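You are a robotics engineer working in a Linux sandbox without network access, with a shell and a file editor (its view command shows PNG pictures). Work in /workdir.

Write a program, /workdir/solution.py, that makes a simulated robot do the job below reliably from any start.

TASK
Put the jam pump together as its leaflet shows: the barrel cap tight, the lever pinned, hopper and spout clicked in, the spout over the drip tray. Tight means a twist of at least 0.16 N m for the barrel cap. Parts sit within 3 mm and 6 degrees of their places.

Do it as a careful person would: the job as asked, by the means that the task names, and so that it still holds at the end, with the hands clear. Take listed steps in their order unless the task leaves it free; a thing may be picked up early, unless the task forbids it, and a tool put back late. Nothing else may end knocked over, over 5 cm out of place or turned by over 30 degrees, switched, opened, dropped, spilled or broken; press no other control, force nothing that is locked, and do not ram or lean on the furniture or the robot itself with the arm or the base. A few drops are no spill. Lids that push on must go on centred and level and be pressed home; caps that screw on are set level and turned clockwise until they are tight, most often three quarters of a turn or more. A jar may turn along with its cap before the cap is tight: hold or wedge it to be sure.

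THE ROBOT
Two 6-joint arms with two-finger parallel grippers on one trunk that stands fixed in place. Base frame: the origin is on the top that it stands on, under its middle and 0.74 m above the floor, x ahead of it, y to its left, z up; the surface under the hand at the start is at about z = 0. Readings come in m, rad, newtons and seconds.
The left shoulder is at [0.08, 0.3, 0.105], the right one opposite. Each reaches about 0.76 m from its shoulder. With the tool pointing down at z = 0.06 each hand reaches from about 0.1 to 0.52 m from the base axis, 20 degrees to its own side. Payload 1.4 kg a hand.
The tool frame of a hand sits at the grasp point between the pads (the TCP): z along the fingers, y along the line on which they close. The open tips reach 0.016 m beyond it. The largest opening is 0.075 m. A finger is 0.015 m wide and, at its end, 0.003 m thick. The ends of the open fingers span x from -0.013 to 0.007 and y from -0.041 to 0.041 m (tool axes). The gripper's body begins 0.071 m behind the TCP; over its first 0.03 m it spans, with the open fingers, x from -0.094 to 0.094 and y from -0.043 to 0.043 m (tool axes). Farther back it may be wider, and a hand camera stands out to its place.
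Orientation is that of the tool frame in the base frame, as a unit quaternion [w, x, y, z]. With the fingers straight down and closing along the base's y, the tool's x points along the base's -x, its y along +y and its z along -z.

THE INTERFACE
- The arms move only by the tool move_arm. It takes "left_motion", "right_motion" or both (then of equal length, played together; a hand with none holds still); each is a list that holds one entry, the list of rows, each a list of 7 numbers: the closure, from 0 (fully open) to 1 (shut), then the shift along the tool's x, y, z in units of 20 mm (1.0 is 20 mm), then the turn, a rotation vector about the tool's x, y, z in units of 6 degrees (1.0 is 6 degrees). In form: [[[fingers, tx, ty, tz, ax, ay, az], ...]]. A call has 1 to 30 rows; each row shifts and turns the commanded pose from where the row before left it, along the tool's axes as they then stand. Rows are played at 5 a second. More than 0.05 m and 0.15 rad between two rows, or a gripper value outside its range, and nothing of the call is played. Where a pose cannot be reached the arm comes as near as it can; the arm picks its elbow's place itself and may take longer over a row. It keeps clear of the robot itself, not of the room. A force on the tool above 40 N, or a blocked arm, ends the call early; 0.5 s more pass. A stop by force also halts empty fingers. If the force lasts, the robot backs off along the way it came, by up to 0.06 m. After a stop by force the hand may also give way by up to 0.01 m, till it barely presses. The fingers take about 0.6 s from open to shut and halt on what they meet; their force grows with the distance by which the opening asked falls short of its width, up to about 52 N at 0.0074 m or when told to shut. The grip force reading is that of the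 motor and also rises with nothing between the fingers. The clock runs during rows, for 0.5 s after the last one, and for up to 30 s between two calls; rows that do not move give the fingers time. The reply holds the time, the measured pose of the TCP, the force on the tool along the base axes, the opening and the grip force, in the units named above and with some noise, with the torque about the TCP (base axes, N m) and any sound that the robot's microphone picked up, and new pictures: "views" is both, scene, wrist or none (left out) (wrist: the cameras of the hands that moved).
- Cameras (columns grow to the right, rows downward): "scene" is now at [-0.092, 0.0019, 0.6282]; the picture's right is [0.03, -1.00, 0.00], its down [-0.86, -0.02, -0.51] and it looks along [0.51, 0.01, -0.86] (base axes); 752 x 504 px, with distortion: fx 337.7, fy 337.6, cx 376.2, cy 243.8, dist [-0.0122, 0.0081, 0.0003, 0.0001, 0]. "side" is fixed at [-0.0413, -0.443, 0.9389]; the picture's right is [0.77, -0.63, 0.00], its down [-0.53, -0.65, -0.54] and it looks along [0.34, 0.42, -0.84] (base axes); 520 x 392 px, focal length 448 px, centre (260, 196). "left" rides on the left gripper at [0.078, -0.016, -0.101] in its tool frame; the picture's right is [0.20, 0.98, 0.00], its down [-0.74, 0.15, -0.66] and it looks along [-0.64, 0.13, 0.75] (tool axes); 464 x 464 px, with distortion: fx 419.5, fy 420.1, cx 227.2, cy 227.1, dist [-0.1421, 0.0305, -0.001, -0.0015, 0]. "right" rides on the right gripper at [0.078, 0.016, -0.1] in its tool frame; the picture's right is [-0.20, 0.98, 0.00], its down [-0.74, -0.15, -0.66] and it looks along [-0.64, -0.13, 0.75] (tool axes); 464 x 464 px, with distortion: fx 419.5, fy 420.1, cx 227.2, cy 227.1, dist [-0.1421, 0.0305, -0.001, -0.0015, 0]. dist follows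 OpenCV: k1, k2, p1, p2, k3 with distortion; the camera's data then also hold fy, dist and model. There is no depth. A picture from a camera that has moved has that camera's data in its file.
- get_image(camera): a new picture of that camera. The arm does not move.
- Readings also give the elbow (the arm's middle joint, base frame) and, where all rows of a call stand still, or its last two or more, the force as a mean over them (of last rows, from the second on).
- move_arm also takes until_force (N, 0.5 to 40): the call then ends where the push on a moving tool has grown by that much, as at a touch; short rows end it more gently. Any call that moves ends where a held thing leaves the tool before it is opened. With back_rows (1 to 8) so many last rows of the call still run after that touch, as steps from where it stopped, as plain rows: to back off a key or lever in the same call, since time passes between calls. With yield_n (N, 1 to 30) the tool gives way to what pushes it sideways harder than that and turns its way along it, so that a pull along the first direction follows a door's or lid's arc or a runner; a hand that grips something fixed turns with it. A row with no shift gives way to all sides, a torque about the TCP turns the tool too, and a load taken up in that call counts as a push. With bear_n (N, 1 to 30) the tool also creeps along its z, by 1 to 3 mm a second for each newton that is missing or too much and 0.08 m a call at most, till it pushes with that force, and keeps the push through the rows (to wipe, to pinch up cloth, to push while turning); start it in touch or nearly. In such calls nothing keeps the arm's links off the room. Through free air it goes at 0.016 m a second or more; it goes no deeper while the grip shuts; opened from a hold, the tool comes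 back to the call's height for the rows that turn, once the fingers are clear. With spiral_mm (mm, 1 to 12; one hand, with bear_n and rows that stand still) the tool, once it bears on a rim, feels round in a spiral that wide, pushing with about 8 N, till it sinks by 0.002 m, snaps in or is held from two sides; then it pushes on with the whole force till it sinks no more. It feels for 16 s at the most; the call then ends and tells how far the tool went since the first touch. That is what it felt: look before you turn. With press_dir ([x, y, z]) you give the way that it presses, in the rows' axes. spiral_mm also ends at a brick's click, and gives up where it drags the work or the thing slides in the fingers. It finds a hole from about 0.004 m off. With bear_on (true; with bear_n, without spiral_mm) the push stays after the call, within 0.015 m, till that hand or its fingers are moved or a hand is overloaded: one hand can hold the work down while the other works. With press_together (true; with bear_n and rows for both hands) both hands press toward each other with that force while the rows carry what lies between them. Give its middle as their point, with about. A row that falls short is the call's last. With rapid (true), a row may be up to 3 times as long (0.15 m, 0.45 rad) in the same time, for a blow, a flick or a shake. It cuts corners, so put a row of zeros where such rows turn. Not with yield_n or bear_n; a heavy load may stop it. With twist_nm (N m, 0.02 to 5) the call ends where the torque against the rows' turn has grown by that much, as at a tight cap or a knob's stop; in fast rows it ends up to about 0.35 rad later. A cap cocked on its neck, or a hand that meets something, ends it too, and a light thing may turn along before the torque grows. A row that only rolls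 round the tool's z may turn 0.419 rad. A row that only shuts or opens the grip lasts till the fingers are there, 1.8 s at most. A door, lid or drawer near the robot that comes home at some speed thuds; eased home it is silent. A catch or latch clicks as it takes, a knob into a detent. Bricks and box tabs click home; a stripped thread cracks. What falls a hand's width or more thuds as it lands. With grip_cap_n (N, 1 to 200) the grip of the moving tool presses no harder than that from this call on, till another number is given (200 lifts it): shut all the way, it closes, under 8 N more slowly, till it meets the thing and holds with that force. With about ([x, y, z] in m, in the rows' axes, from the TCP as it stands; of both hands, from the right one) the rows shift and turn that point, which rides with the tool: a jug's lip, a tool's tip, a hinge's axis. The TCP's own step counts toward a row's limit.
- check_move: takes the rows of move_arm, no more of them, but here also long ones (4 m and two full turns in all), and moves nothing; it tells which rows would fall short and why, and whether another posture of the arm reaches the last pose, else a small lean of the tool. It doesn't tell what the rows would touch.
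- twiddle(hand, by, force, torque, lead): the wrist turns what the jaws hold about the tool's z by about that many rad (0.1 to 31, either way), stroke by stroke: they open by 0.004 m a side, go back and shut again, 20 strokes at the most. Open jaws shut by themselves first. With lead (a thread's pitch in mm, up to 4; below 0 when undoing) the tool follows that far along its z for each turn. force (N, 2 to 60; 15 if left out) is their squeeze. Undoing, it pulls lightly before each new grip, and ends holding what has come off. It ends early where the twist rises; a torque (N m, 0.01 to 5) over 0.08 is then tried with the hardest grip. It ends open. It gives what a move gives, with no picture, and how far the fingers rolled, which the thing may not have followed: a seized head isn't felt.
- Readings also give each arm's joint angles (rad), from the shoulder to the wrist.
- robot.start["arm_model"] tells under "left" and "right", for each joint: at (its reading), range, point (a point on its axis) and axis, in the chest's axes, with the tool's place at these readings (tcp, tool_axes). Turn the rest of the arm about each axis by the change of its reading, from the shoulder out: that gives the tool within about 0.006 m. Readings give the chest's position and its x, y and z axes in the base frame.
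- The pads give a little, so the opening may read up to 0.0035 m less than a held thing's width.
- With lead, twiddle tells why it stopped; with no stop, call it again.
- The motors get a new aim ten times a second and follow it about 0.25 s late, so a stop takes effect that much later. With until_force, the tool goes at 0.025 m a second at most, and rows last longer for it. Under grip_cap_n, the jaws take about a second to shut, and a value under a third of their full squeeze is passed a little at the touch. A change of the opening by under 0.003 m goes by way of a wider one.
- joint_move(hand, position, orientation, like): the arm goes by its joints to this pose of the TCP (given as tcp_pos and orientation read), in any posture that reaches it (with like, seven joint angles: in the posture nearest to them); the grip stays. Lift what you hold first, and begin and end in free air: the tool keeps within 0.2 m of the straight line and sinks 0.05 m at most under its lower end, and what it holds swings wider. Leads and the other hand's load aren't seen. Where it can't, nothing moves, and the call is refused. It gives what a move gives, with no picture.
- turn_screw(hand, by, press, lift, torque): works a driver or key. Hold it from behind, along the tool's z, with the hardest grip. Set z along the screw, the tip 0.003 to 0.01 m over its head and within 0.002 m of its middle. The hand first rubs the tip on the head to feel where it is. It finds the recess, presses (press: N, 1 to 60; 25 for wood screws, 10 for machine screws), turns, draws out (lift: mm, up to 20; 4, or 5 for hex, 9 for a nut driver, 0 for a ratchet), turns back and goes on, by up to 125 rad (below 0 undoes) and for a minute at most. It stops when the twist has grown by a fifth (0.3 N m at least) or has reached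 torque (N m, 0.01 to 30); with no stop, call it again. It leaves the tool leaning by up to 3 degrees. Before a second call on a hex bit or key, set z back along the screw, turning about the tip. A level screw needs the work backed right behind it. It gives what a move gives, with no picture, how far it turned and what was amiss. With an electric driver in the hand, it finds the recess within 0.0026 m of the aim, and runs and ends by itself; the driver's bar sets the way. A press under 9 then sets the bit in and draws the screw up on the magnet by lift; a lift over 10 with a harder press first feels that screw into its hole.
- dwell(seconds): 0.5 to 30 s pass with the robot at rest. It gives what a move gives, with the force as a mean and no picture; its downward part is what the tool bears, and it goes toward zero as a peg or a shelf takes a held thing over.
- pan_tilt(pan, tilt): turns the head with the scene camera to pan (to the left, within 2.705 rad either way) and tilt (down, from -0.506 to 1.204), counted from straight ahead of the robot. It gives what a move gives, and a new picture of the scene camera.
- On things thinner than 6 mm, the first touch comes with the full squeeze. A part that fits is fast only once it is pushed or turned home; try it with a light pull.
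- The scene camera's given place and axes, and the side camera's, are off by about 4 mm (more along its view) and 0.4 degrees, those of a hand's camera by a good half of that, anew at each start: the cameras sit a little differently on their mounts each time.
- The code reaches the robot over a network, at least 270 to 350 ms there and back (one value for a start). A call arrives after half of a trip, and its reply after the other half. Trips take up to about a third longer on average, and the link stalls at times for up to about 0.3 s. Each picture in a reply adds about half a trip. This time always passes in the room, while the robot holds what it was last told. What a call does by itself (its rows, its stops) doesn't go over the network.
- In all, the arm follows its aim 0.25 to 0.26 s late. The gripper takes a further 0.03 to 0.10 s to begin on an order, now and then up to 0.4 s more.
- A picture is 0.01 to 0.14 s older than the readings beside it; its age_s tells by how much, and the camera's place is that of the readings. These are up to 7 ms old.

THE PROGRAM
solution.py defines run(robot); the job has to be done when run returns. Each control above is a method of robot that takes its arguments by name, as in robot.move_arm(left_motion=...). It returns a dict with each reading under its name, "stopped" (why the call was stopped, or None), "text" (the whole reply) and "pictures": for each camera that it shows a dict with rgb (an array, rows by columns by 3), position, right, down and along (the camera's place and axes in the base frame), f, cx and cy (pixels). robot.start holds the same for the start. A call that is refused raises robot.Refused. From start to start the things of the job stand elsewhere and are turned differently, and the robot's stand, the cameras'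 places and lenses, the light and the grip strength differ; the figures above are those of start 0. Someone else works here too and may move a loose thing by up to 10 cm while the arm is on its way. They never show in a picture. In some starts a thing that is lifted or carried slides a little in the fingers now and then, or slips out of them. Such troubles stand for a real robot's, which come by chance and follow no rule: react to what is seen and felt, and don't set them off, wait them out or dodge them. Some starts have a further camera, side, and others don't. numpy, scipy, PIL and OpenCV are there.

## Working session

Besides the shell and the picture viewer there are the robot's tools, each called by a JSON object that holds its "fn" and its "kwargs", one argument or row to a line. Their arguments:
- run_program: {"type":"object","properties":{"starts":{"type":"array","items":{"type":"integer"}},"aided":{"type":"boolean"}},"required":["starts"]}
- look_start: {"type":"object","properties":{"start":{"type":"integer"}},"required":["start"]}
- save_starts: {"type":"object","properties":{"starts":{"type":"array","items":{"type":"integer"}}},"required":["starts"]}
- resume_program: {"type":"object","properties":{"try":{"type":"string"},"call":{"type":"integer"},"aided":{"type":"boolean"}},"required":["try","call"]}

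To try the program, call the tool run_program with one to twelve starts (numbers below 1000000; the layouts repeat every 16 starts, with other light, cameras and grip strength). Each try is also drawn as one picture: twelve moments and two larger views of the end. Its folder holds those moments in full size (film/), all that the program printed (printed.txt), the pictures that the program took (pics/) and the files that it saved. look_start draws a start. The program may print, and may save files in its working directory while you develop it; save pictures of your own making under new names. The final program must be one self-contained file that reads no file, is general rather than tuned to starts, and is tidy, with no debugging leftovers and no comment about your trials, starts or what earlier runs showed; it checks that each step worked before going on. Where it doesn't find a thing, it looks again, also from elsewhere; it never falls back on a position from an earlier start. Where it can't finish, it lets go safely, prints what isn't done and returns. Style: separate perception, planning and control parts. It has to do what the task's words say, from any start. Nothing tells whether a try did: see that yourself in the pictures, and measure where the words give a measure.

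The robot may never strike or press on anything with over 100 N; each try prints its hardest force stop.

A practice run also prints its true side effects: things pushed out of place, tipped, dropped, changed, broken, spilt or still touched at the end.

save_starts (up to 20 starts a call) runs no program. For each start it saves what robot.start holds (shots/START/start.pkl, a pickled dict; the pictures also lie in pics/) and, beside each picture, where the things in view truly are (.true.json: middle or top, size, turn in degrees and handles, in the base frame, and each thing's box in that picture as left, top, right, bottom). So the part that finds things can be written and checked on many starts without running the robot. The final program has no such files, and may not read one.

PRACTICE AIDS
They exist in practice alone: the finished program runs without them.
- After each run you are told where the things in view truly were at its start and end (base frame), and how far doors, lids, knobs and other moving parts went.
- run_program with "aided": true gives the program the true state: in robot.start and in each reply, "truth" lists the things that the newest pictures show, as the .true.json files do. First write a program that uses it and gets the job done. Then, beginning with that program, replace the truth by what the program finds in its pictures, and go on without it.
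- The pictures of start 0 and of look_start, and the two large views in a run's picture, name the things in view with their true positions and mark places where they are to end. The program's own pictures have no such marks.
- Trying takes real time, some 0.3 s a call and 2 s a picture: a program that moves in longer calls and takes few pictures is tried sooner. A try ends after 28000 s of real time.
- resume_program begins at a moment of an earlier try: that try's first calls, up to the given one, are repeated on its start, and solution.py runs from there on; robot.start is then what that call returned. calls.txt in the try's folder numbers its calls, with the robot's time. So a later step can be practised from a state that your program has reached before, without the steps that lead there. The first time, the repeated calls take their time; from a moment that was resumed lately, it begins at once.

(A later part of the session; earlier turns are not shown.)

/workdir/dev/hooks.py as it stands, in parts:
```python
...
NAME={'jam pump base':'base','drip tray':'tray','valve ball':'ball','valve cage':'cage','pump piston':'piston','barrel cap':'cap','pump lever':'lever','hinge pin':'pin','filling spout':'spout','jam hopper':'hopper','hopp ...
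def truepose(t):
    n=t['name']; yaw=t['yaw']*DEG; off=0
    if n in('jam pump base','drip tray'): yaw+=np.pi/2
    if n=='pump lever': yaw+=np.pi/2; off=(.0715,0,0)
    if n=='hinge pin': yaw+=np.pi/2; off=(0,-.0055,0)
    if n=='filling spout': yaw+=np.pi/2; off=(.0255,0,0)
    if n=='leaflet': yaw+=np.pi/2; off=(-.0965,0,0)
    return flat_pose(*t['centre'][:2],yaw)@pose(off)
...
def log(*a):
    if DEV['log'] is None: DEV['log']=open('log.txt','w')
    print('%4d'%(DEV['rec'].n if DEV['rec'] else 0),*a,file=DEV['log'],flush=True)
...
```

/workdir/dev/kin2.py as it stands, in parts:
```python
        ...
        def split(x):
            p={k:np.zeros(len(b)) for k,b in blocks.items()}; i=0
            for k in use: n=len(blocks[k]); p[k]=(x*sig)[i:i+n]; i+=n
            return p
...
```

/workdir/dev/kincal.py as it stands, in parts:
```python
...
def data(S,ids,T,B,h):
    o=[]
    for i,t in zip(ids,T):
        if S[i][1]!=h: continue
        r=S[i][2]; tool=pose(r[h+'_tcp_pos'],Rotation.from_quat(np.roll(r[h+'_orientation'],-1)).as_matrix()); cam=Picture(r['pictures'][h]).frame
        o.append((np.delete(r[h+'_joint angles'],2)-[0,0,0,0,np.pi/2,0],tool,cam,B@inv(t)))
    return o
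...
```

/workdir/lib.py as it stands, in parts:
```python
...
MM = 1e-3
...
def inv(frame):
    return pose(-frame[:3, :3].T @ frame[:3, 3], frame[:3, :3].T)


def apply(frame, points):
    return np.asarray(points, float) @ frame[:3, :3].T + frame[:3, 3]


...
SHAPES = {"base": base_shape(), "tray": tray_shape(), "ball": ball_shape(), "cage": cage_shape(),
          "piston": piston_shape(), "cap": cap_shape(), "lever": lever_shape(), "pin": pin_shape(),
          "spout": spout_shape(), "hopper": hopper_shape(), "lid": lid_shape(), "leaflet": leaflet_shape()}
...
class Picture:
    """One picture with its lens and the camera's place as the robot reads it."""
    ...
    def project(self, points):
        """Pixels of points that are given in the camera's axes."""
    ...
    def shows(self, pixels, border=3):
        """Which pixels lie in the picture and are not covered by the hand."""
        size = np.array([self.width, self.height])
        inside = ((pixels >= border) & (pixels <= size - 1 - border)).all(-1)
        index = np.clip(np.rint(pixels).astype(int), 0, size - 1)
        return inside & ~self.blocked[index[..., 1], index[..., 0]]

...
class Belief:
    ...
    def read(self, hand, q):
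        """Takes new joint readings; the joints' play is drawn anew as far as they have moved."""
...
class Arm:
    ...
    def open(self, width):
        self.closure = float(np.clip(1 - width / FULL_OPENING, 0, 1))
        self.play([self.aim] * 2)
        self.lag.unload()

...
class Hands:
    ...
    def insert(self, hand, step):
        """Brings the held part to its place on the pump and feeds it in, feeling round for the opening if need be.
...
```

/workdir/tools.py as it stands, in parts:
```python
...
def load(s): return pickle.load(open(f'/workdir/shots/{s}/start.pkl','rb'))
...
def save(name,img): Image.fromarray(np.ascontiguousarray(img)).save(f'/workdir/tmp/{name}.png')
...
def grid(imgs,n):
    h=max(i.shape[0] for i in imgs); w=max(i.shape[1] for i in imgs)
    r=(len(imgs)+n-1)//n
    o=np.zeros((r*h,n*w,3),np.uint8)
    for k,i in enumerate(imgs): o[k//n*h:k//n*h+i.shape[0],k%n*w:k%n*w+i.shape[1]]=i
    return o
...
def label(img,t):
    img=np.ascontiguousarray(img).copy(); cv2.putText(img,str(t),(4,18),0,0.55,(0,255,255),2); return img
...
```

{"fn": "run_program", "kwargs": {
  "starts": [16,17,18,19,20,21,22,23],
  "aided": true
}}

```text
start 16: the program ran to its end; ended at 15 s after 5 calls; force stops 0; side effects: none; picture: runs/015_start16/film.png
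truly, at the start (base frame, m): jam pump base middle [0.371, 0.003, 0.083], turned -85.0 degrees; drip tray middle [0.195, 0.117, 0.009], turned -170.0 degrees; valve ball middle [0.475, 0.181, 0.008], turned -167.0 degrees; valve cage middle [0.21, 0.344, 0.015], turned 125.0 degrees; pump piston middle [0.183, 0.005, 0.04], turned -113.0 degrees; pump lever middle [0.462, -0.309, 0.009], turned 100.0 degrees; hinge pin middle [0.274, -0.15, 0.01], turned -84.0 degrees; hopper lid middle [0.386, 0.327, 0.017], turned -109.0 degrees; barrel cap middle [0.253, -0.271, 0.009], turned 104.0 degrees; filling spout middle [0.123, 0.206, 0.021], turned -39.0 degrees; jam hopper middle [0.348, 0.186, 0.052], turned -81.0 degrees; sliding lid middle [0.364, 0.446, 0.014], turned -90.0 degrees; sliding lid middle [0.264, 0.446, 0.014], turned -90.0 degrees; sliding lid middle [0.364, 0.542, 0.014], turned -90.0 degrees; sliding lid middle [0.264, 0.542, 0.014], turned -90.0 degrees; leaflet middle [0.629, 0.02, 0.133], turned -90.0 degrees
truly, at the end (base frame, m): jam pump base middle [0.371, 0.003, 0.083], turned -85.0 degrees; drip tray middle [0.195, 0.117, 0.009], turned -170.0 degrees; valve ball middle [0.475, 0.181, 0.008], turned -167.0 degrees; valve cage middle [0.21, 0.344, 0.015], turned 125.0 degrees; pump piston middle [0.183, 0.005, 0.04], turned -113.0 degrees; pump lever middle [0.462, -0.309, 0.009], turned 100.0 degrees; hinge pin middle [0.274, -0.15, 0.01], turned -84.0 degrees; hopper lid middle [0.386, 0.327, 0.017], turned -109.0 degrees; barrel cap middle [0.253, -0.271, 0.009], turned 104.0 degrees; filling spout middle [0.123, 0.206, 0.021], turned -39.0 degrees; jam hopper middle [0.348, 0.186, 0.052], turned -81.0 degrees

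start 17: the program ran to its end; ended at 14 s after 5 calls; force stops 0; side effects: none; picture: runs/015_start17/film.png
truly, at the start (base frame, m): jam pump base middle [0.319, 0.053, 0.083], turned -84.0 degrees; drip tray middle [0.127, -0.05, 0.009], turned 101.0 degrees; valve ball middle [0.075, 0.047, 0.008], turned 90.0 degrees; valve cage middle [0.216, 0.415, 0.015], turned 14.0 degrees; pump piston middle [0.306, -0.161, 0.04], turned -83.0 degrees; pump lever middle [0.319, -0.263, 0.009], turned 59.0 degrees; hinge pin middle [0.206, -0.184, 0.01], turned -100.0 degrees; hopper lid middle [0.363, 0.381, 0.017], turned 173.0 degrees; barrel cap middle [0.382, -0.162, 0.009], turned 166.0 degrees; filling spout middle [0.289, 0.268, 0.021], turned -2.0 degrees; jam hopper middle [0.381, 0.231, 0.052], turned -96.0 degrees; sliding lid middle [0.314, 0.496, 0.014], turned -90.0 degrees; sliding lid middle [0.214, 0.496, 0.014], turned -90.0 degrees; leaflet middle [0.565, 0.015, 0.133], turned -87.0 degrees; sliding lid middle [0.314, 0.592, 0.014], turned -90.0 degrees; sliding lid middle [0.214, 0.592, 0.014], turned -90.0 degrees
truly, at the end (base frame, m): jam pump base middle [0.319, 0.053, 0.083], turned -84.0 degrees; drip tray middle [0.127, -0.05, 0.009], turned 101.0 degrees; valve ball middle [0.075, 0.047, 0.008], turned 90.0 degrees; valve cage middle [0.216, 0.415, 0.015], turned 14.0 degrees; pump piston middle [0.306, -0.161, 0.04], turned -83.0 degrees; pump lever middle [0.319, -0.263, 0.009], turned 59.0 degrees; hinge pin middle [0.206, -0.184, 0.01], turned -100.0 degrees; hopper lid middle [0.363, 0.381, 0.017], turned 173.0 degrees; barrel cap middle [0.382, -0.162, 0.009], turned 166.0 degrees; filling spout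 middle [0.289, 0.268, 0.021], turned -2.0 degrees; jam hopper middle [0.381, 0.231, 0.052], turned -96.0 degrees

start 18: the program ran to its end; ended at 15 s after 5 calls; force stops 0; side effects: none; picture: runs/015_start18/film.png
truly, at the start (base frame, m): jam pump base middle [0.36, 0.02, 0.083], turned -90.0 degrees; drip tray middle [0.227, 0.309, 0.009], turned 31.0 degrees; valve ball middle [0.475, 0.222, 0.008], turned -146.0 degrees; valve cage middle [0.181, 0.059, 0.015], turned 73.0 degrees; pump piston middle [0.166, -0.144, 0.04], turned 157.0 degrees; pump lever middle [0.486, -0.075, 0.009], turned -176.0 degrees; hinge pin middle [0.213, -0.064, 0.01], turned -92.0 degrees; hopper lid middle [0.488, 0.321, 0.017], turned 58.0 degrees; barrel cap middle [0.331, -0.188, 0.009], turned 4.0 degrees; filling spout middle [0.433, -0.161, 0.021], turned 9.0 degrees; jam hopper middle [0.396, 0.189, 0.052], turned -86.0 degrees; sliding lid middle [0.364, 0.446, 0.014], turned -90.0 degrees; sliding lid middle [0.264, 0.446, 0.014], turned -90.0 degrees; sliding lid middle [0.364, 0.542, 0.014], turned -90.0 degrees; sliding lid middle [0.264, 0.542, 0.014], turned -90.0 degrees; leaflet middle [0.629, 0.02, 0.133], turned -90.0 degrees
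truly, at the end (base frame, m): jam pump base middle [0.36, 0.02, 0.083], turned -90.0 degrees; drip tray middle [0.227, 0.309, 0.009], turned 31.0 degrees; valve ball middle [0.475, 0.222, 0.008], turned -146.0 degrees; valve cage middle [0.181, 0.059, 0.015], turned 73.0 degrees; pump piston middle [0.166, -0.144, 0.04], turned 157.0 degrees; pump lever middle [0.486, -0.075, 0.009], turned -176.0 degrees; hinge pin middle [0.213, -0.064, 0.01], turned -92.0 degrees; hopper lid middle [0.488, 0.321, 0.017], turned 58.0 degrees; barrel cap middle [0.331, -0.188, 0.009], turned 4.0 degrees; filling spout middle [0.433, -0.161, 0.021], turned 9.0 degrees; jam hopper middle [0.396, 0.189, 0.052], turned -86.0 degrees

start 19: the program ran to its end; ended at 15 s after 5 calls; force stops 0; side effects: none; picture: runs/015_start19/film.png
truly, at the start (base frame, m): jam pump base middle [0.366, 0.115, 0.083], turned -87.0 degrees; drip tray middle [0.105, 0.12, 0.009], turned 85.0 degrees; valve ball middle [0.188, 0.1, 0.008], turned 78.0 degrees; valve cage middle [0.227, 0.203, 0.015], turned 3.0 degrees; pump piston middle [0.181, -0.129, 0.04], turned -157.0 degrees; pump lever middle [0.428, -0.149, 0.009], turned -139.0 degrees; hinge pin middle [0.283, -0.064, 0.01], turned -86.0 degrees; hopper lid middle [0.368, 0.423, 0.017], turned 14.0 degrees; barrel cap middle [0.317, -0.246, 0.009], turned 104.0 degrees; filling spout middle [0.151, 0.292, 0.021], turned -35.0 degrees; jam hopper middle [0.433, 0.291, 0.052], turned 161.0 degrees; sliding lid middle [0.364, 0.546, 0.014], turned -90.0 degrees; leaflet middle [0.629, 0.12, 0.133], turned -90.0 degrees; sliding lid middle [0.264, 0.546, 0.014], turned -90.0 degrees; sliding lid middle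 [0.364, 0.642, 0.014], turned -90.0 degrees; sliding lid middle [0.264, 0.642, 0.014], turned -90.0 degrees
truly, at the end (base frame, m): jam pump base middle [0.366, 0.115, 0.083], turned -87.0 degrees; drip tray middle [0.105, 0.12, 0.009], turned 85.0 degrees; valve ball middle [0.188, 0.1, 0.008], turned 78.0 degrees; valve cage middle [0.227, 0.203, 0.015], turned 3.0 degrees; pump piston middle [0.181, -0.129, 0.04], turned -157.0 degrees; pump lever middle [0.428, -0.149, 0.009], turned -139.0 degrees; hinge pin middle [0.283, -0.064, 0.01], turned -86.0 degrees; hopper lid middle [0.368, 0.423, 0.017], turned 14.0 degrees; barrel cap middle [0.317, -0.246, 0.009], turned 104.0 degrees; filling spout middle [0.151, 0.292, 0.021], turned -35.0 degrees; jam hopper middle [0.433, 0.291, 0.052], turned 161.0 degrees

start 20: the program ran to its end; ended at 14 s after 5 calls; force stops 0; side effects: none; picture: runs/015_start20/film.png
truly, at the start (base frame, m): jam pump base middle [0.36, 0.02, 0.083], turned -90.0 degrees; drip tray middle [0.103, -0.054, 0.009], turned -92.0 degrees; valve ball middle [0.212, 0.084, 0.008], turned 40.0 degrees; valve cage middle [0.225, 0.342, 0.015], turned 75.0 degrees; pump piston middle [0.358, -0.135, 0.04], turned -102.0 degrees; pump lever middle [0.487, -0.081, 0.009], turned -1.0 degrees; hinge pin middle [0.195, -0.186, 0.01], turned -119.0 degrees; hopper lid middle [0.381, 0.331, 0.017], turned -164.0 degrees; barrel cap middle [0.38, -0.262, 0.009], turned 63.0 degrees; filling spout middle [0.15, 0.168, 0.021], turned 139.0 degrees; jam hopper middle [0.462, 0.187, 0.052], turned 171.0 degrees; sliding lid middle [0.364, 0.446, 0.014], turned -90.0 degrees; sliding lid middle [0.264, 0.446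, 0.014], turned -90.0 degrees; sliding lid middle [0.364, 0.542, 0.014], turned -90.0 degrees; sliding lid middle [0.264, 0.542, 0.014], turned -90.0 degrees; leaflet middle [0.629, 0.02, 0.133], turned -90.0 degrees
truly, at the end (base frame, m): jam pump base middle [0.36, 0.02, 0.083], turned -90.0 degrees; drip tray middle [0.103, -0.054, 0.009], turned -92.0 degrees; valve ball middle [0.212, 0.084, 0.008], turned 40.0 degrees; valve cage middle [0.225, 0.342, 0.015], turned 75.0 degrees; pump piston middle [0.358, -0.135, 0.04], turned -102.0 degrees; pump lever middle [0.487, -0.081, 0.009], turned -1.0 degrees; hinge pin middle [0.195, -0.186, 0.01], turned -119.0 degrees; hopper lid middle [0.381, 0.331, 0.017], turned -164.0 degrees; barrel cap middle [0.38, -0.262, 0.009], turned 63.0 degrees; filling spout middle [0.15, 0.168, 0.021], turned 139.0 degrees; jam hopper middle [0.462, 0.187, 0.052], turned 171.0 degrees

start 21: the program ran to its end; ended at 14 s after 5 calls; force stops 0; side effects: none; picture: runs/015_start21/film.png
truly, at the start (base frame, m): jam pump base middle [0.391, -0.074, 0.083], turned -99.0 degrees; drip tray middle [0.194, -0.133, 0.009], turned -123.0 degrees; valve ball middle [0.18, 0.213, 0.008], turned -154.0 degrees; valve cage middle [0.432, 0.319, 0.015], turned 171.0 degrees; pump piston middle [0.16, -0.033, 0.04], turned 21.0 degrees; pump lever middle [0.455, -0.319, 0.009], turned 13.0 degrees; hinge pin middle [0.253, -0.252, 0.01], turned -128.0 degrees; hopper lid middle [0.179, 0.114, 0.017], turned 113.0 degrees; barrel cap middle [0.373, -0.298, 0.009], turned 170.0 degrees; filling spout middle [0.528, 0.196, 0.021], turned 70.0 degrees; jam hopper middle [0.399, 0.155, 0.052],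 turned 93.0 degrees; sliding lid middle [0.364, 0.346, 0.014], turned -90.0 degrees; sliding lid middle [0.264, 0.346, 0.014], turned -90.0 degrees; sliding lid middle [0.364, 0.442, 0.014], turned -90.0 degrees; sliding lid middle [0.264, 0.442, 0.014], turned -90.0 degrees; leaflet middle [0.622, -0.095, 0.133], turned -90.0 degrees
truly, at the end (base frame, m): jam pump base middle [0.391, -0.074, 0.083], turned -99.0 degrees; drip tray middle [0.194, -0.133, 0.009], turned -123.0 degrees; valve ball middle [0.18, 0.213, 0.008], turned -154.0 degrees; valve cage middle [0.432, 0.319, 0.015], turned 171.0 degrees; pump piston middle [0.16, -0.033, 0.04], turned 21.0 degrees; pump lever middle [0.455, -0.319, 0.009], turned 13.0 degrees; hinge pin middle [0.253, -0.252, 0.01], turned -128.0 degrees; hopper lid middle [0.179, 0.114, 0.017], turned 113.0 degrees; barrel cap middle [0.373, -0.298, 0.009], turned 170.0 degrees; filling spout middle [0.528, 0.196, 0.021], turned 70.0 degrees; jam hopper middle [0.399, 0.155, 0.052], turned 93.0 degrees; sliding lid middle [0.264, 0.346, 0.014], turned -90.0 degrees; sliding lid middle [0.364, 0.346, 0.014], turned -90.0 degrees

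start 22: the program ran to its end; ended at 14 s after 5 calls; force stops 0; side effects: none; picture: runs/015_start22/film.png
truly, at the start (base frame, m): jam pump base middle [0.401, -0.093, 0.083], turned -80.0 degrees; drip tray middle [0.18, -0.162, 0.009], turned -137.0 degrees; valve ball middle [0.289, 0.204, 0.008], turned 51.0 degrees; valve cage middle [0.105, 0.128, 0.015], turned 84.0 degrees; pump piston middle [0.24, 0.047, 0.04], turned 71.0 degrees; pump lever middle [0.456, -0.363, 0.009], turned 12.0 degrees; hinge pin middle [0.25, -0.314, 0.01], turned -86.0 degrees; hopper lid middle [0.392, 0.221, 0.017], turned -98.0 degrees; barrel cap middle [0.281, -0.432, 0.009], turned -2.0 degrees; filling spout middle [0.144, 0.036, 0.021], turned -120.0 degrees; jam hopper middle [0.395, 0.095, 0.052], turned -94.0 degrees; sliding lid middle [0.364, 0.346, 0.014], turned -90.0 degrees; sliding lid middle [0.264, 0.346, 0.014], turned -90.0 degrees; sliding lid middle [0.364, 0.442, 0.014], turned -90.0 degrees; sliding lid middle [0.264, 0.442, 0.014], turned -90.0 degrees; leaflet middle [0.629, -0.08, 0.133], turned -90.0 degrees
truly, at the end (base frame, m): jam pump base middle [0.401, -0.093, 0.083], turned -80.0 degrees; drip tray middle [0.18, -0.162, 0.009], turned -137.0 degrees; valve ball middle [0.289, 0.204, 0.008], turned 51.0 degrees; valve cage middle [0.105, 0.128, 0.015], turned 84.0 degrees; pump piston middle [0.24, 0.047, 0.04], turned 71.0 degrees; pump lever middle [0.456, -0.363, 0.009], turned 12.0 degrees; hinge pin middle [0.25, -0.314, 0.01], turned -86.0 degrees; hopper lid middle [0.392, 0.221, 0.017], turned -98.0 degrees; barrel cap middle [0.281, -0.432, 0.009], turned -2.0 degrees; filling spout middle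 [0.144, 0.036, 0.021], turned -120.0 degrees; jam hopper middle [0.395, 0.095, 0.052], turned -94.0 degrees; sliding lid middle [0.364, 0.346, 0.014], turned -90.0 degrees; sliding lid middle [0.264, 0.346, 0.014], turned -90.0 degrees; sliding lid middle [0.364, 0.442, 0.014], turned -90.0 degrees; sliding lid middle [0.264, 0.442, 0.014], turned -90.0 degrees

start 23: the program ran to its end; ended at 15 s after 5 calls; force stops 0; side effects: none; picture: runs/015_start23/film.png
truly, at the start (base frame, m): jam pump base middle [0.36, 0.02, 0.083], turned -90.0 degrees; drip tray middle [0.18, 0.039, 0.009], turned 103.0 degrees; valve ball middle [0.369, 0.309, 0.008], turned 92.0 degrees; valve cage middle [0.493, 0.105, 0.015], turned -10.0 degrees; pump piston middle [0.119, -0.096, 0.04], turned -150.0 degrees; pump lever middle [0.419, -0.23, 0.009], turned -154.0 degrees; hinge pin middle [0.31, -0.201, 0.01], turned -80.0 degrees; hopper lid middle [0.179, 0.279, 0.017], turned -99.0 degrees; barrel cap middle [0.17, -0.219, 0.009], turned -39.0 degrees; filling spout middle [0.494, 0.225, 0.021], turned 173.0 degrees; jam hopper middle [0.415, 0.197, 0.052], turned -88.0 degrees; sliding lid middle [0.364, 0.446, 0.014], turned -90.0 degrees; sliding lid middle [0.264, 0.446, 0.014], turned -90.0 degrees; sliding lid middle [0.364, 0.542, 0.014], turned -90.0 degrees; sliding lid middle [0.264, 0.542, 0.014], turned -90.0 degrees; leaflet middle [0.628, 0.042, 0.133], turned -90.0 degrees
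truly, at the end (base frame, m): jam pump base middle [0.36, 0.02, 0.083], turned -90.0 degrees; drip tray middle [0.18, 0.039, 0.009], turned 103.0 degrees; valve ball middle [0.369, 0.309, 0.008], turned 92.0 degrees; valve cage middle [0.493, 0.105, 0.015], turned -10.0 degrees; pump piston middle [0.119, -0.096, 0.04], turned -150.0 degrees; pump lever middle [0.419, -0.23, 0.009], turned -154.0 degrees; hinge pin middle [0.31, -0.201, 0.01], turned -80.0 degrees; hopper lid middle [0.179, 0.279, 0.017], turned -99.0 degrees; barrel cap middle [0.17, -0.219, 0.009], turned -39.0 degrees; filling spout middle [0.494, 0.225, 0.021], turned 173.0 degrees; jam hopper middle [0.415, 0.197, 0.052], turned -88.0 degrees
```

{"fn": "run_program", "kwargs": {
  "starts": [24,27,29,30,31],
  "aided": true
}}

```text
start 24: the program ran to its end; ended at 15 s after 5 calls; force stops 0; side effects: none; picture: runs/016_start24/film.png
truly, at the start (base frame, m): jam pump base middle [0.329, -0.317, 0.083], turned -88.0 degrees; drip tray middle [0.171, -0.277, 0.009], turned -95.0 degrees; valve ball middle [0.166, 0.026, 0.008], turned 34.0 degrees; valve cage middle [0.146, -0.114, 0.015], turned -170.0 degrees; pump piston middle [0.275, -0.563, 0.04], turned -87.0 degrees; pump lever middle [0.611, -0.52, 0.009], turned 50.0 degrees; hinge pin middle [0.325, -0.555, 0.01], turned -86.0 degrees; hopper lid middle [0.318, 0.016, 0.017], turned -94.0 degrees; barrel cap middle [0.171, -0.475, 0.009], turned 39.0 degrees; filling spout middle [0.222, -0.072, 0.021], turned 18.0 degrees; jam hopper middle [0.339, -0.122, 0.052], turned -80.0 degrees; sliding lid middle [0.364, 0.242, 0.014], turned -90.0 degrees; sliding lid middle [0.264, 0.242, 0.014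], turned -90.0 degrees; sliding lid middle [0.364, 0.146, 0.014], turned -90.0 degrees; leaflet middle [0.58, -0.216, 0.133], turned -89.0 degrees; frozen cocoa dough roll middle [0.245, 0.365, 0.024], turned 50.0 degrees
truly, at the end (base frame, m): jam pump base middle [0.329, -0.317, 0.083], turned -88.0 degrees; drip tray middle [0.171, -0.277, 0.009], turned -95.0 degrees; valve ball middle [0.166, 0.026, 0.008], turned 34.0 degrees; valve cage middle [0.146, -0.114, 0.015], turned -170.0 degrees; pump piston middle [0.275, -0.563, 0.04], turned -87.0 degrees; pump lever middle [0.611, -0.52, 0.009], turned 50.0 degrees; hinge pin middle [0.325, -0.555, 0.01], turned -86.0 degrees; hopper lid middle [0.318, 0.016, 0.017], turned -94.0 degrees; barrel cap middle [0.171, -0.475, 0.009], turned 39.0 degrees; filling spout middle [0.222, -0.072, 0.021], turned 18.0 degrees; jam hopper middle [0.339, -0.122, 0.052], turned -80.0 degrees; frozen cocoa dough roll middle [0.245, 0.365, 0.024], turned 50.0 degrees; sliding lid middle [0.364, 0.242, 0.014], turned -90.0 degrees; sliding lid middle [0.264, 0.242, 0.014], turned -90.0 degrees; frozen cocoa dough roll middle [0.245, 0.435, 0.024], turned -20.0 degrees; sliding lid middle [0.364, 0.146, 0.014], turned -90.0 degrees

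start 27: the program ran to its end; ended at 15 s after 5 calls; force stops 0; side effects: none; picture: runs/016_start27/film.png
truly, at the start (base frame, m): jam pump base middle [0.354, -0.179, 0.083], turned -86.0 degrees; drip tray middle [0.155, -0.37, 0.009], turned 99.0 degrees; valve ball middle [0.486, -0.005, 0.008], turned 91.0 degrees; valve cage middle [0.107, 0.002, 0.015], turned 5.0 degrees; pump piston middle [0.226, -0.451, 0.04], turned -12.0 degrees; pump lever middle [0.409, -0.424, 0.009], turned 6.0 degrees; hinge pin middle [0.228, -0.359, 0.01], turned -102.0 degrees; hopper lid middle [0.387, 0.123, 0.017], turned -93.0 degrees; barrel cap middle [0.349, -0.393, 0.009], turned 86.0 degrees; filling spout middle [0.177, -0.124, 0.021], turned 153.0 degrees; jam hopper middle [0.395, -0.003, 0.052], turned -85.0 degrees; sliding lid middle [0.364, 0.342, 0.014], turned -90.0 degrees; sliding lid middle [0.364, 0.246, 0.014], turned -90.0 degrees; sliding lid middle [0.264, 0.342, 0.014], turned -90.0 degrees; sliding lid middle [0.264, 0.246, 0.014], turned -90.0 degrees; leaflet middle [0.612, -0.182, 0.133], turned -90.0 degrees
truly, at the end (base frame, m): jam pump base middle [0.354, -0.179, 0.083], turned -86.0 degrees; drip tray middle [0.155, -0.37, 0.009], turned 99.0 degrees; valve ball middle [0.486, -0.005, 0.008], turned 91.0 degrees; valve cage middle [0.107, 0.002, 0.015], turned 5.0 degrees; pump piston middle [0.226, -0.451, 0.04], turned -12.0 degrees; pump lever middle [0.409, -0.424, 0.009], turned 6.0 degrees; hinge pin middle [0.228, -0.359, 0.01], turned -102.0 degrees; hopper lid middle [0.387, 0.123, 0.017], turned -93.0 degrees; barrel cap middle [0.349, -0.393, 0.009], turned 86.0 degrees; filling spout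 middle [0.177, -0.124, 0.021], turned 153.0 degrees; jam hopper middle [0.395, -0.003, 0.052], turned -85.0 degrees; sliding lid middle [0.264, 0.342, 0.014], turned -90.0 degrees; sliding lid middle [0.364, 0.342, 0.014], turned -90.0 degrees; sliding lid middle [0.264, 0.246, 0.014], turned -90.0 degrees; sliding lid middle [0.364, 0.246, 0.014], turned -90.0 degrees; frozen cocoa dough roll middle [0.245, 0.465, 0.024], turned 50.0 degrees

start 29: the program ran to its end; ended at 15 s after 5 calls; force stops 0; side effects: none; picture: runs/016_start29/film.png
truly, at the start (base frame, m): jam pump base middle [0.25, 0.161, 0.083], turned -94.0 degrees; drip tray middle [-0.046, 0.234, 0.009], turned -16.0 degrees; valve ball middle [0.281, 0.426, 0.008], turned 5.0 degrees; valve cage middle [0.098, 0.46, 0.015], turned 5.0 degrees; pump piston middle [0.33, -0.019, 0.04], turned 151.0 degrees; pump lever middle [-0.084, 0.069, 0.009], turned -9.0 degrees; hinge pin middle [0.092, 0.086, 0.01], turned -67.0 degrees; hopper lid middle [0.374, 0.486, 0.017], turned -46.0 degrees; barrel cap middle [0.243, -0.046, 0.009], turned -133.0 degrees; filling spout middle [-0.045, 0.483, 0.021], turned 1.0 degrees; jam hopper middle [0.225, 0.332, 0.052], turned -93.0 degrees; sliding lid middle [0.214, 0.596, 0.014], turned -90.0 degrees; sliding lid middle [0.214, 0.692, 0.014], turned -90.0 degrees; sliding lid middle [0.114, 0.596, 0.014], turned -90.0 degrees; sliding lid middle [0.114, 0.692, 0.014], turned -90.0 degrees; frozen cocoa dough roll middle [0.095, 0.815, 0.024], turned 50.0 degrees
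truly, at the end (base frame, m): jam pump base middle [0.25, 0.161, 0.083], turned -94.0 degrees; drip tray middle [-0.046, 0.234, 0.009], turned -16.0 degrees; valve ball middle [0.281, 0.426, 0.008], turned 5.0 degrees; valve cage middle [0.098, 0.46, 0.015], turned 5.0 degrees; pump piston middle [0.33, -0.019, 0.04], turned 151.0 degrees; pump lever middle [-0.084, 0.069, 0.009], turned -9.0 degrees; hinge pin middle [0.092, 0.086, 0.01], turned -67.0 degrees; hopper lid middle [0.374, 0.486, 0.017], turned -46.0 degrees; barrel cap middle [0.243, -0.046, 0.009], turned -133.0 degrees; filling spout middle [-0.045, 0.483, 0.021], turned 1.0 degrees; jam hopper middle [0.225, 0.332, 0.052], turned -93.0 degrees; leaflet middle [0.481, 0.171, 0.133], turned -90.0 degrees

start 30: the program ran to its end; ended at 14 s after 5 calls; force stops 0; side effects: none; picture: runs/016_start30/film.png
truly, at the start (base frame, m): jam pump base middle [0.351, 0.024, 0.083], turned -83.0 degrees; drip tray middle [0.138, -0.083, 0.009], turned -66.0 degrees; valve ball middle [0.349, 0.389, 0.008], turned 81.0 degrees; valve cage middle [0.536, 0.297, 0.015], turned 19.0 degrees; pump piston middle [0.363, -0.127, 0.04], turned 170.0 degrees; pump lever middle [0.489, 0.007, 0.009], turned -180.0 degrees; hinge pin middle [0.331, -0.217, 0.01], turned -75.0 degrees; hopper lid middle [0.127, 0.119, 0.017], turned 115.0 degrees; barrel cap middle [0.424, -0.301, 0.009], turned 53.0 degrees; filling spout middle [0.232, 0.256, 0.021], turned -73.0 degrees; jam hopper middle [0.393, 0.219, 0.052], turned 179.0 degrees; sliding lid middle [0.364, 0.446, 0.014], turned -90.0 degrees; sliding lid middle [0.264, 0.446, 0.014], turned -90.0 degrees; sliding lid middle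 [0.364, 0.542, 0.014], turned -90.0 degrees; sliding lid middle [0.264, 0.542, 0.014], turned -90.0 degrees; leaflet middle [0.614, 0.009, 0.133], turned -90.0 degrees
truly, at the end (base frame, m): jam pump base middle [0.351, 0.024, 0.083], turned -83.0 degrees; drip tray middle [0.138, -0.083, 0.009], turned -66.0 degrees; valve ball middle [0.349, 0.389, 0.008], turned 81.0 degrees; valve cage middle [0.536, 0.297, 0.015], turned 19.0 degrees; pump piston middle [0.363, -0.127, 0.04], turned 170.0 degrees; pump lever middle [0.489, 0.007, 0.009], turned -180.0 degrees; hinge pin middle [0.331, -0.217, 0.01], turned -75.0 degrees; hopper lid middle [0.127, 0.119, 0.017], turned 115.0 degrees; barrel cap middle [0.424, -0.301, 0.009], turned 53.0 degrees; filling spout middle [0.232, 0.256, 0.021], turned -73.0 degrees; jam hopper middle [0.393, 0.219, 0.052], turned 179.0 degrees; sliding lid middle [0.264, 0.446, 0.014], turned -90.0 degrees; sliding lid middle [0.364, 0.446, 0.014], turned -90.0 degrees

start 31: the program ran to its end; ended at 16 s after 5 calls; force stops 0; side effects: none; picture: runs/016_start31/film.png
truly, at the start (base frame, m): jam pump base middle [0.376, -0.38, 0.083], turned -86.0 degrees; drip tray middle [0.347, -0.566, 0.009], turned -80.0 degrees; valve ball middle [0.176, -0.052, 0.008], turned 128.0 degrees; valve cage middle [0.408, -0.094, 0.015], turned 61.0 degrees; pump piston middle [0.133, -0.542, 0.04], turned -79.0 degrees; pump lever middle [0.471, -0.608, 0.009], turned 21.0 degrees; hinge pin middle [0.134, -0.454, 0.01], turned -87.0 degrees; hopper lid middle [0.299, -0.089, 0.017], turned -86.0 degrees; barrel cap middle [0.212, -0.7, 0.009], turned -83.0 degrees; filling spout middle [0.15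, -0.22, 0.021], turned 109.0 degrees; jam hopper middle [0.4, -0.21, 0.052], turned -90.0 degrees; tin carrier middle [0.419, 0.37, 0.032], turned -90.0 degrees; locking bar middle [0.505, 0.37, 0.009], turned -90.0 degrees; frozen cocoa dough roll middle [0.245, 0.265, 0.024], turned 50.0 degrees; frozen cocoa dough roll middle [0.245, 0.335, 0.024], turned -20.0 degrees; sliding lid middle [0.364, 0.142, 0.014], turned -90.0 degrees
truly, at the end (base frame, m): jam pump base middle [0.376, -0.38, 0.083], turned -86.0 degrees; drip tray middle [0.347, -0.566, 0.009], turned -80.0 degrees; valve ball middle [0.176, -0.052, 0.008], turned 128.0 degrees; valve cage middle [0.408, -0.094, 0.015], turned 61.0 degrees; pump piston middle [0.133, -0.542, 0.04], turned -79.0 degrees; pump lever middle [0.471, -0.608, 0.009], turned 21.0 degrees; hinge pin middle [0.134, -0.454, 0.01], turned -87.0 degrees; hopper lid middle [0.299, -0.089, 0.017], turned -86.0 degrees; barrel cap middle [0.212, -0.7, 0.009], turned -83.0 degrees; filling spout middle [0.15, -0.22, 0.021], turned 109.0 degrees; jam hopper middle [0.4, -0.21, 0.052], turned -90.0 degrees; frozen cocoa dough roll middle [0.245, 0.335, 0.024], turned -20.0 degrees; frozen cocoa dough roll middle [0.245, 0.265, 0.024], turned 50.0 degrees; frozen plain dough roll middle [0.245, 0.405, 0.024], turned 120.0 degrees
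```

```bash
cd /workdir; python - <<'E'
from tools import *
from dev.rec import read
ims=[]
for r in ('015_start18','015_start23','016_start29','016_start31'):
    R=read(r); ims.append(label(R[-3][3]['pictures']['scene']['rgb'],r))
save('a',grid(ims,2))
E
```

```text
(no output)
```

View /workdir/tmp/a.png

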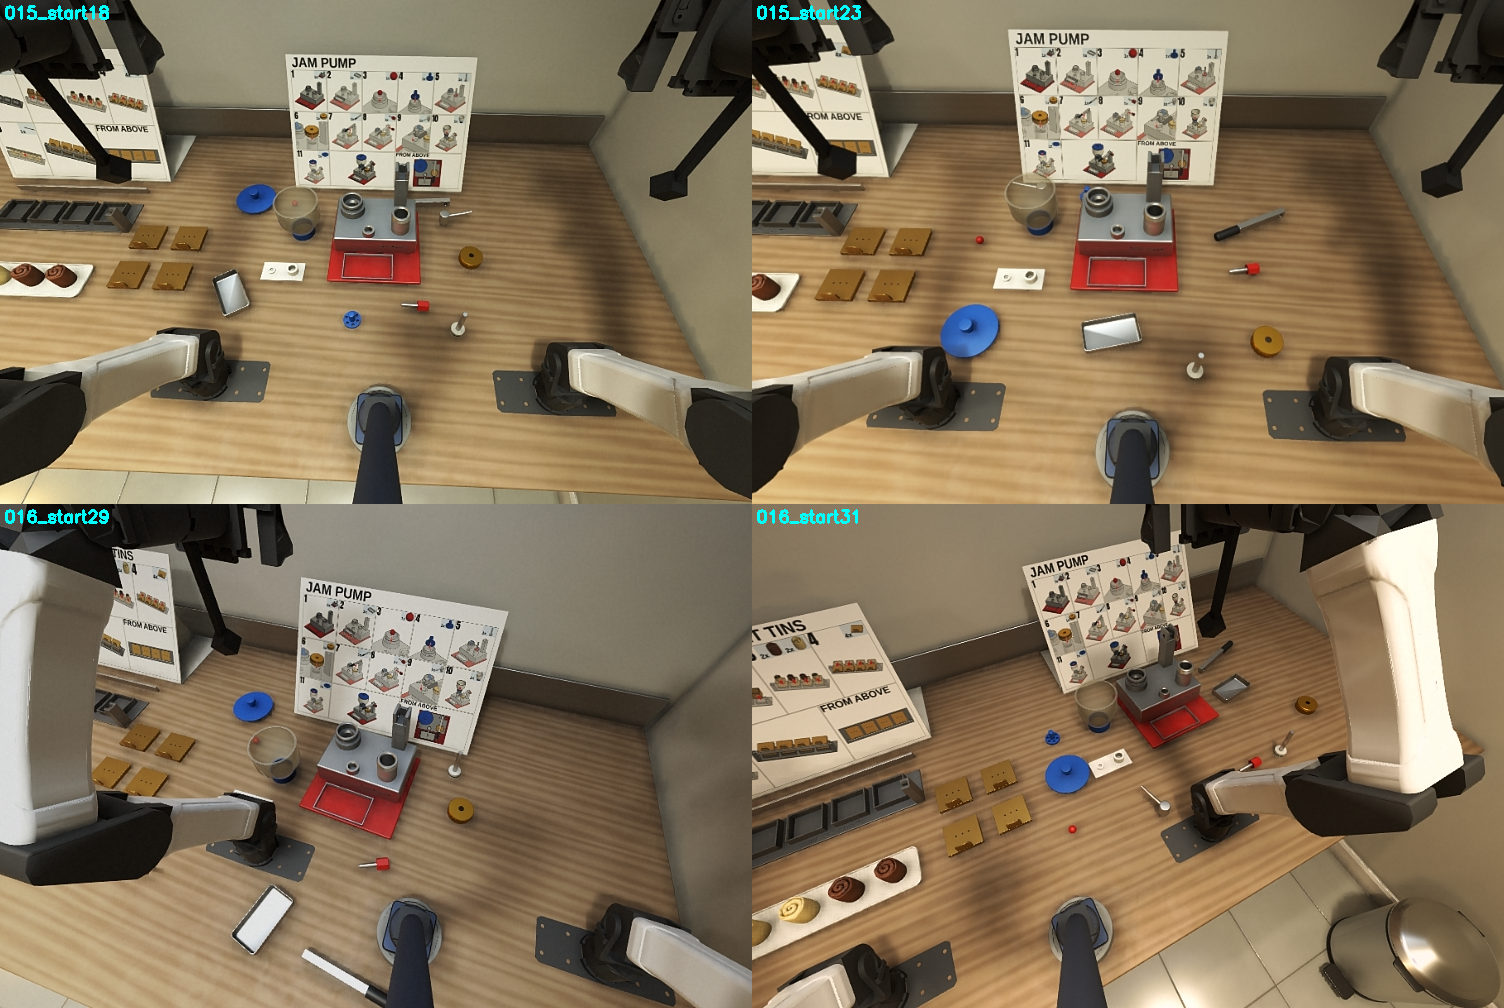

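```bash
cd /workdir; cat > dev/data.py <<'E'
"test pictures with truth: head() -> (tag, Picture, camera pose, {name: pose}, reply)"
import sys,glob; sys.path.insert(0,'/workdir')
from dev.rec import *
from tools import *
import lib
from lib import *
exec(open('/workdir/dev/hooks.py').read().split('class Rec')[0])
def head():
    for d in sorted(glob.glob('/workdir/runs/01[56]_*')):
        R=read(d.split('/')[-1]); T={}
        for n,k,a,r in R:
            for t in r.get('truth') or []:
                if NAME.get(t['name'],t['name']) in SHAPES: T[NAME.get(t['name'],t['name'])]=truepose(t)
        yield d[-2:],[r for n,k,a,r in R[-3:]],T,R[0][3]
def fits(run):
    F=[]; f=open(f'/workdir/runs/{run}/fits.pkl','rb')
    try:
        while True: F.append(pickle.load(f))
    except Exception: return F
E
python - <<'E'
import sys; sys.path.insert(0,'/workdir')
from dev.data import *
import matplotlib; matplotlib.use('Agg'); import matplotlib.pyplot as plt
P={'ball':(0,0,10),'pin':(0,-10,15),'cap':(14,0,18),'lid':(25,0,10),'cage':(0,0,28),'hopper':(0,0,85),'tray':(0,0,2),'piston':(9,0,14),'spout':(0,0,41),'lever':(-50,0,17),'base':(-80,-70,10)}
fig,ax=plt.subplots(1,2,figsize=(13,6.5)); cols=dict(zip(P,['r','m','y','b','c','g','k','gray','orange','brown','pink']))
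for tag,rs,T,st in head():
    p=Picture(rs[0]['pictures']['scene']); L=np.log(p.rgb.astype(float)+8); uv=np.stack([L[...,0]-L[...,1],L[...,2]-L[...,1],L[...,1]],-1)
    g=np.array([(x,y,0) for x in np.arange(.12,.5,.01) for y in np.arange(-.3,.3,.01)]); px=p.project(apply(inv(p.frame),g)); px=np.rint(px[p.shows(px)]).astype(int)
    w=uv[px[:,1],px[:,0]]; w0=np.median(w,0); print(tag,(w0*100).round(),(np.median(np.abs(w-w0),0)*148).round(1),end=' | ')
    ax[0].plot(*(w-w0)[::20,:2].T,'.',ms=1,c='tan'); ax[1].plot(*(w-w0)[::20,1:].T,'.',ms=1,c='tan')
    for n,q in P.items():
        if n in T:
            x=p.project(apply(inv(p.frame)@T[n],np.array(q)*MM))
            if p.shows(x):
                v=uv[int(round(x[1])),int(round(x[0]))]-w0; ax[0].plot(*v[:2],'o',c=cols[n],label=n if tag=='16' else None); ax[1].plot(*v[1:],'o',c=cols[n])
ax[0].legend(); ax[0].grid(); ax[1].grid(); plt.tight_layout(); plt.savefig('tmp/a.png',dpi=75)
E
```

```text
Traceback (most recent call last):
  File "<stdin>", line 3, in <module>
ModuleNotFoundError: No module named 'matplotlib'
```

```bash
cd /workdir; python - <<'E'
import sys; sys.path.insert(0,'/workdir')
from dev.data import *
P={'ball':(0,0,10),'pin':(0,-10,15),'cap':(14,0,18),'lid':(25,0,10),'cage':(0,0,28),'hopper':(0,0,85),'tray':(0,0,2),'piston':(9,0,14),'spout':(0,0,41),'lever':(-50,0,17),'base':(-80,-70,10)}
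V={n:[] for n in P}
for tag,rs,T,st in head():
    p=Picture(rs[0]['pictures']['scene']); L=np.log(p.rgb.astype(float)+8); uv=np.stack([L[...,0]-L[...,1],L[...,2]-L[...,1],L[...,1]],-1)
    g=np.array([(x,y,0) for x in np.arange(.12,.5,.01) for y in np.arange(-.3,.3,.01)]); px=p.project(apply(inv(p.frame),g)); px=np.rint(px[p.shows(px)]).astype(int)
    w=uv[px[:,1],px[:,0]]; w0=np.median(w,0); print(tag,(w0*100).round(),(np.median(np.abs(w-w0),0)*148).round(1),end=' | ')
    for n,q in P.items():
        if n in T:
            x=p.project(apply(inv(p.frame)@T[n],np.array(q)*MM))
            if p.shows(x): V[n].append(uv[int(round(x[1])),int(round(x[0]))]-w0)
print()
for n,v in V.items(): print(n,' '.join('(%d,%d,%d)'%tuple(x*100) for x in v))
E
```

```text
16 [ 18. -32. 489.] [ 3.6  4.6 19. ] | 17 [ 22. -34. 472.] [ 5.4  5.9 27.5] | 18 [ 18. -33. 484.] [ 3.8  4.5 22.8] | 19 [ 20. -33. 493.] [ 3.6  5.2 19.9] | 20 [ 23. -34. 460.] [ 4.   4.1 28.5] | 21 [ 21. -35. 490.] [ 4.   4.8 18.8] | 22 [ 23. -36. 480.] [ 4.1  4.7 20.4] | 23 [ 21. -35. 483.] [ 4.4  5.3 23. ] | 24 [ 23. -34. 473.] [ 3.7  4.1 18.1] | 27 [ 19. -32. 491.] [ 3.6  5.8 17.4] | 29 [ 19. -25. 462.] [ 4.6  6.  23.5] | 30 [ 21. -39. 480.] [ 4.3  5.4 21.4] | 31 [ 26. -36. 477.] [ 3.4  3.5 17.7] | 
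ball (105,-34,-152) (68,-17,-67) (13,13,4) (104,-8,-90) (98,14,-56) (7,4,11) (89,-14,-74) (108,0,-104) (68,-7,-75) (12,6,-13) (43,-2,-30) (95,-22,-124) (116,-3,-94)
pin (142,0,-120) (80,0,-69) (111,19,-82) (112,14,-82) (118,16,-85) (32,4,-17) (122,11,-99) (128,11,-97) (113,9,-98) (110,17,-132) (88,25,-39) (111,2,-91) (136,-5,-113)
cap (17,-87,-36) (28,-118,-110) (15,-77,-35) (16,-86,-38) (10,-83,-46) (12,-55,-52) (22,-91,-69) (12,-82,-12) (17,-88,-40) (18,-94,-64) (11,-85,0) (17,-85,-51) (19,-85,-50)
lid (-83,95,-28) (-80,97,-32) (-87,105,-58) (-95,92,-11) (-71,97,-37) (-78,90,-15) (-86,99,-28) (-78,87,-4) (-84,101,-33) (-88,97,-34) (-93,101,-24) (-69,84,0) (-89,100,-28)
cage (-74,89,-82) (-13,32,17) (-80,84,0) (-50,72,-18) (-58,89,-37) (-3,3,11) (-70,84,-6) (-58,83,-23) (-62,88,-19) (-56,82,-41) (-17,24,57) (-17,50,-37) (-89,106,-80)
hopper (-8,7,18) (-8,3,14) (-9,8,10) (-9,6,8) (-15,9,36) (-8,4,10) (-8,5,10) (-8,7,4) (-8,3,14) (-7,4,7) (-8,4,27) (-7,6,13) (-8,6,8)
tray (-18,27,23) (-23,34,65) (-20,30,47) (-22,34,62) (-27,34,77) (-22,34,67) (-24,32,49) (-23,34,62) (-23,33,67) (-17,16,-49) (-19,25,83) (-22,36,74) (-20,25,-17)
piston (1,-5,-58) (-7,12,17) (-16,21,46) (-13,16,13) (-18,21,60) (4,-2,-46) (-14,20,45) (-16,20,40) (-11,15,5) (-14,21,35) (-18,22,75) (-17,28,54) (-10,13,31)
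spout (-18,31,62) (-13,18,15) (-19,25,11) (-16,24,23) (-25,32,80) (-11,13,-5) (-24,33,59) (-13,10,14) (-16,25,26) (-21,31,46) (-9,10,-125) (-17,26,30) (-23,31,53)
lever (-15,21,-6) (-20,25,10) (-17,25,31) (-5,8,-9) (-16,24,-18) (-8,12,-16) (-14,18,-15) (-19,24,-2) (-16,20,-23) (-13,21,-27) (-19,24,84) (-13,21,-59) (-5,6,-62)
base (117,17,-92) (105,22,-76) (114,21,-86) (103,19,-79) (116,18,-88) (115,18,-92) (116,17,-95) (112,19,-83) (115,9,-126) (120,16,-102) (95,18,-54) (113,19,-87) (123,11,-105)
```

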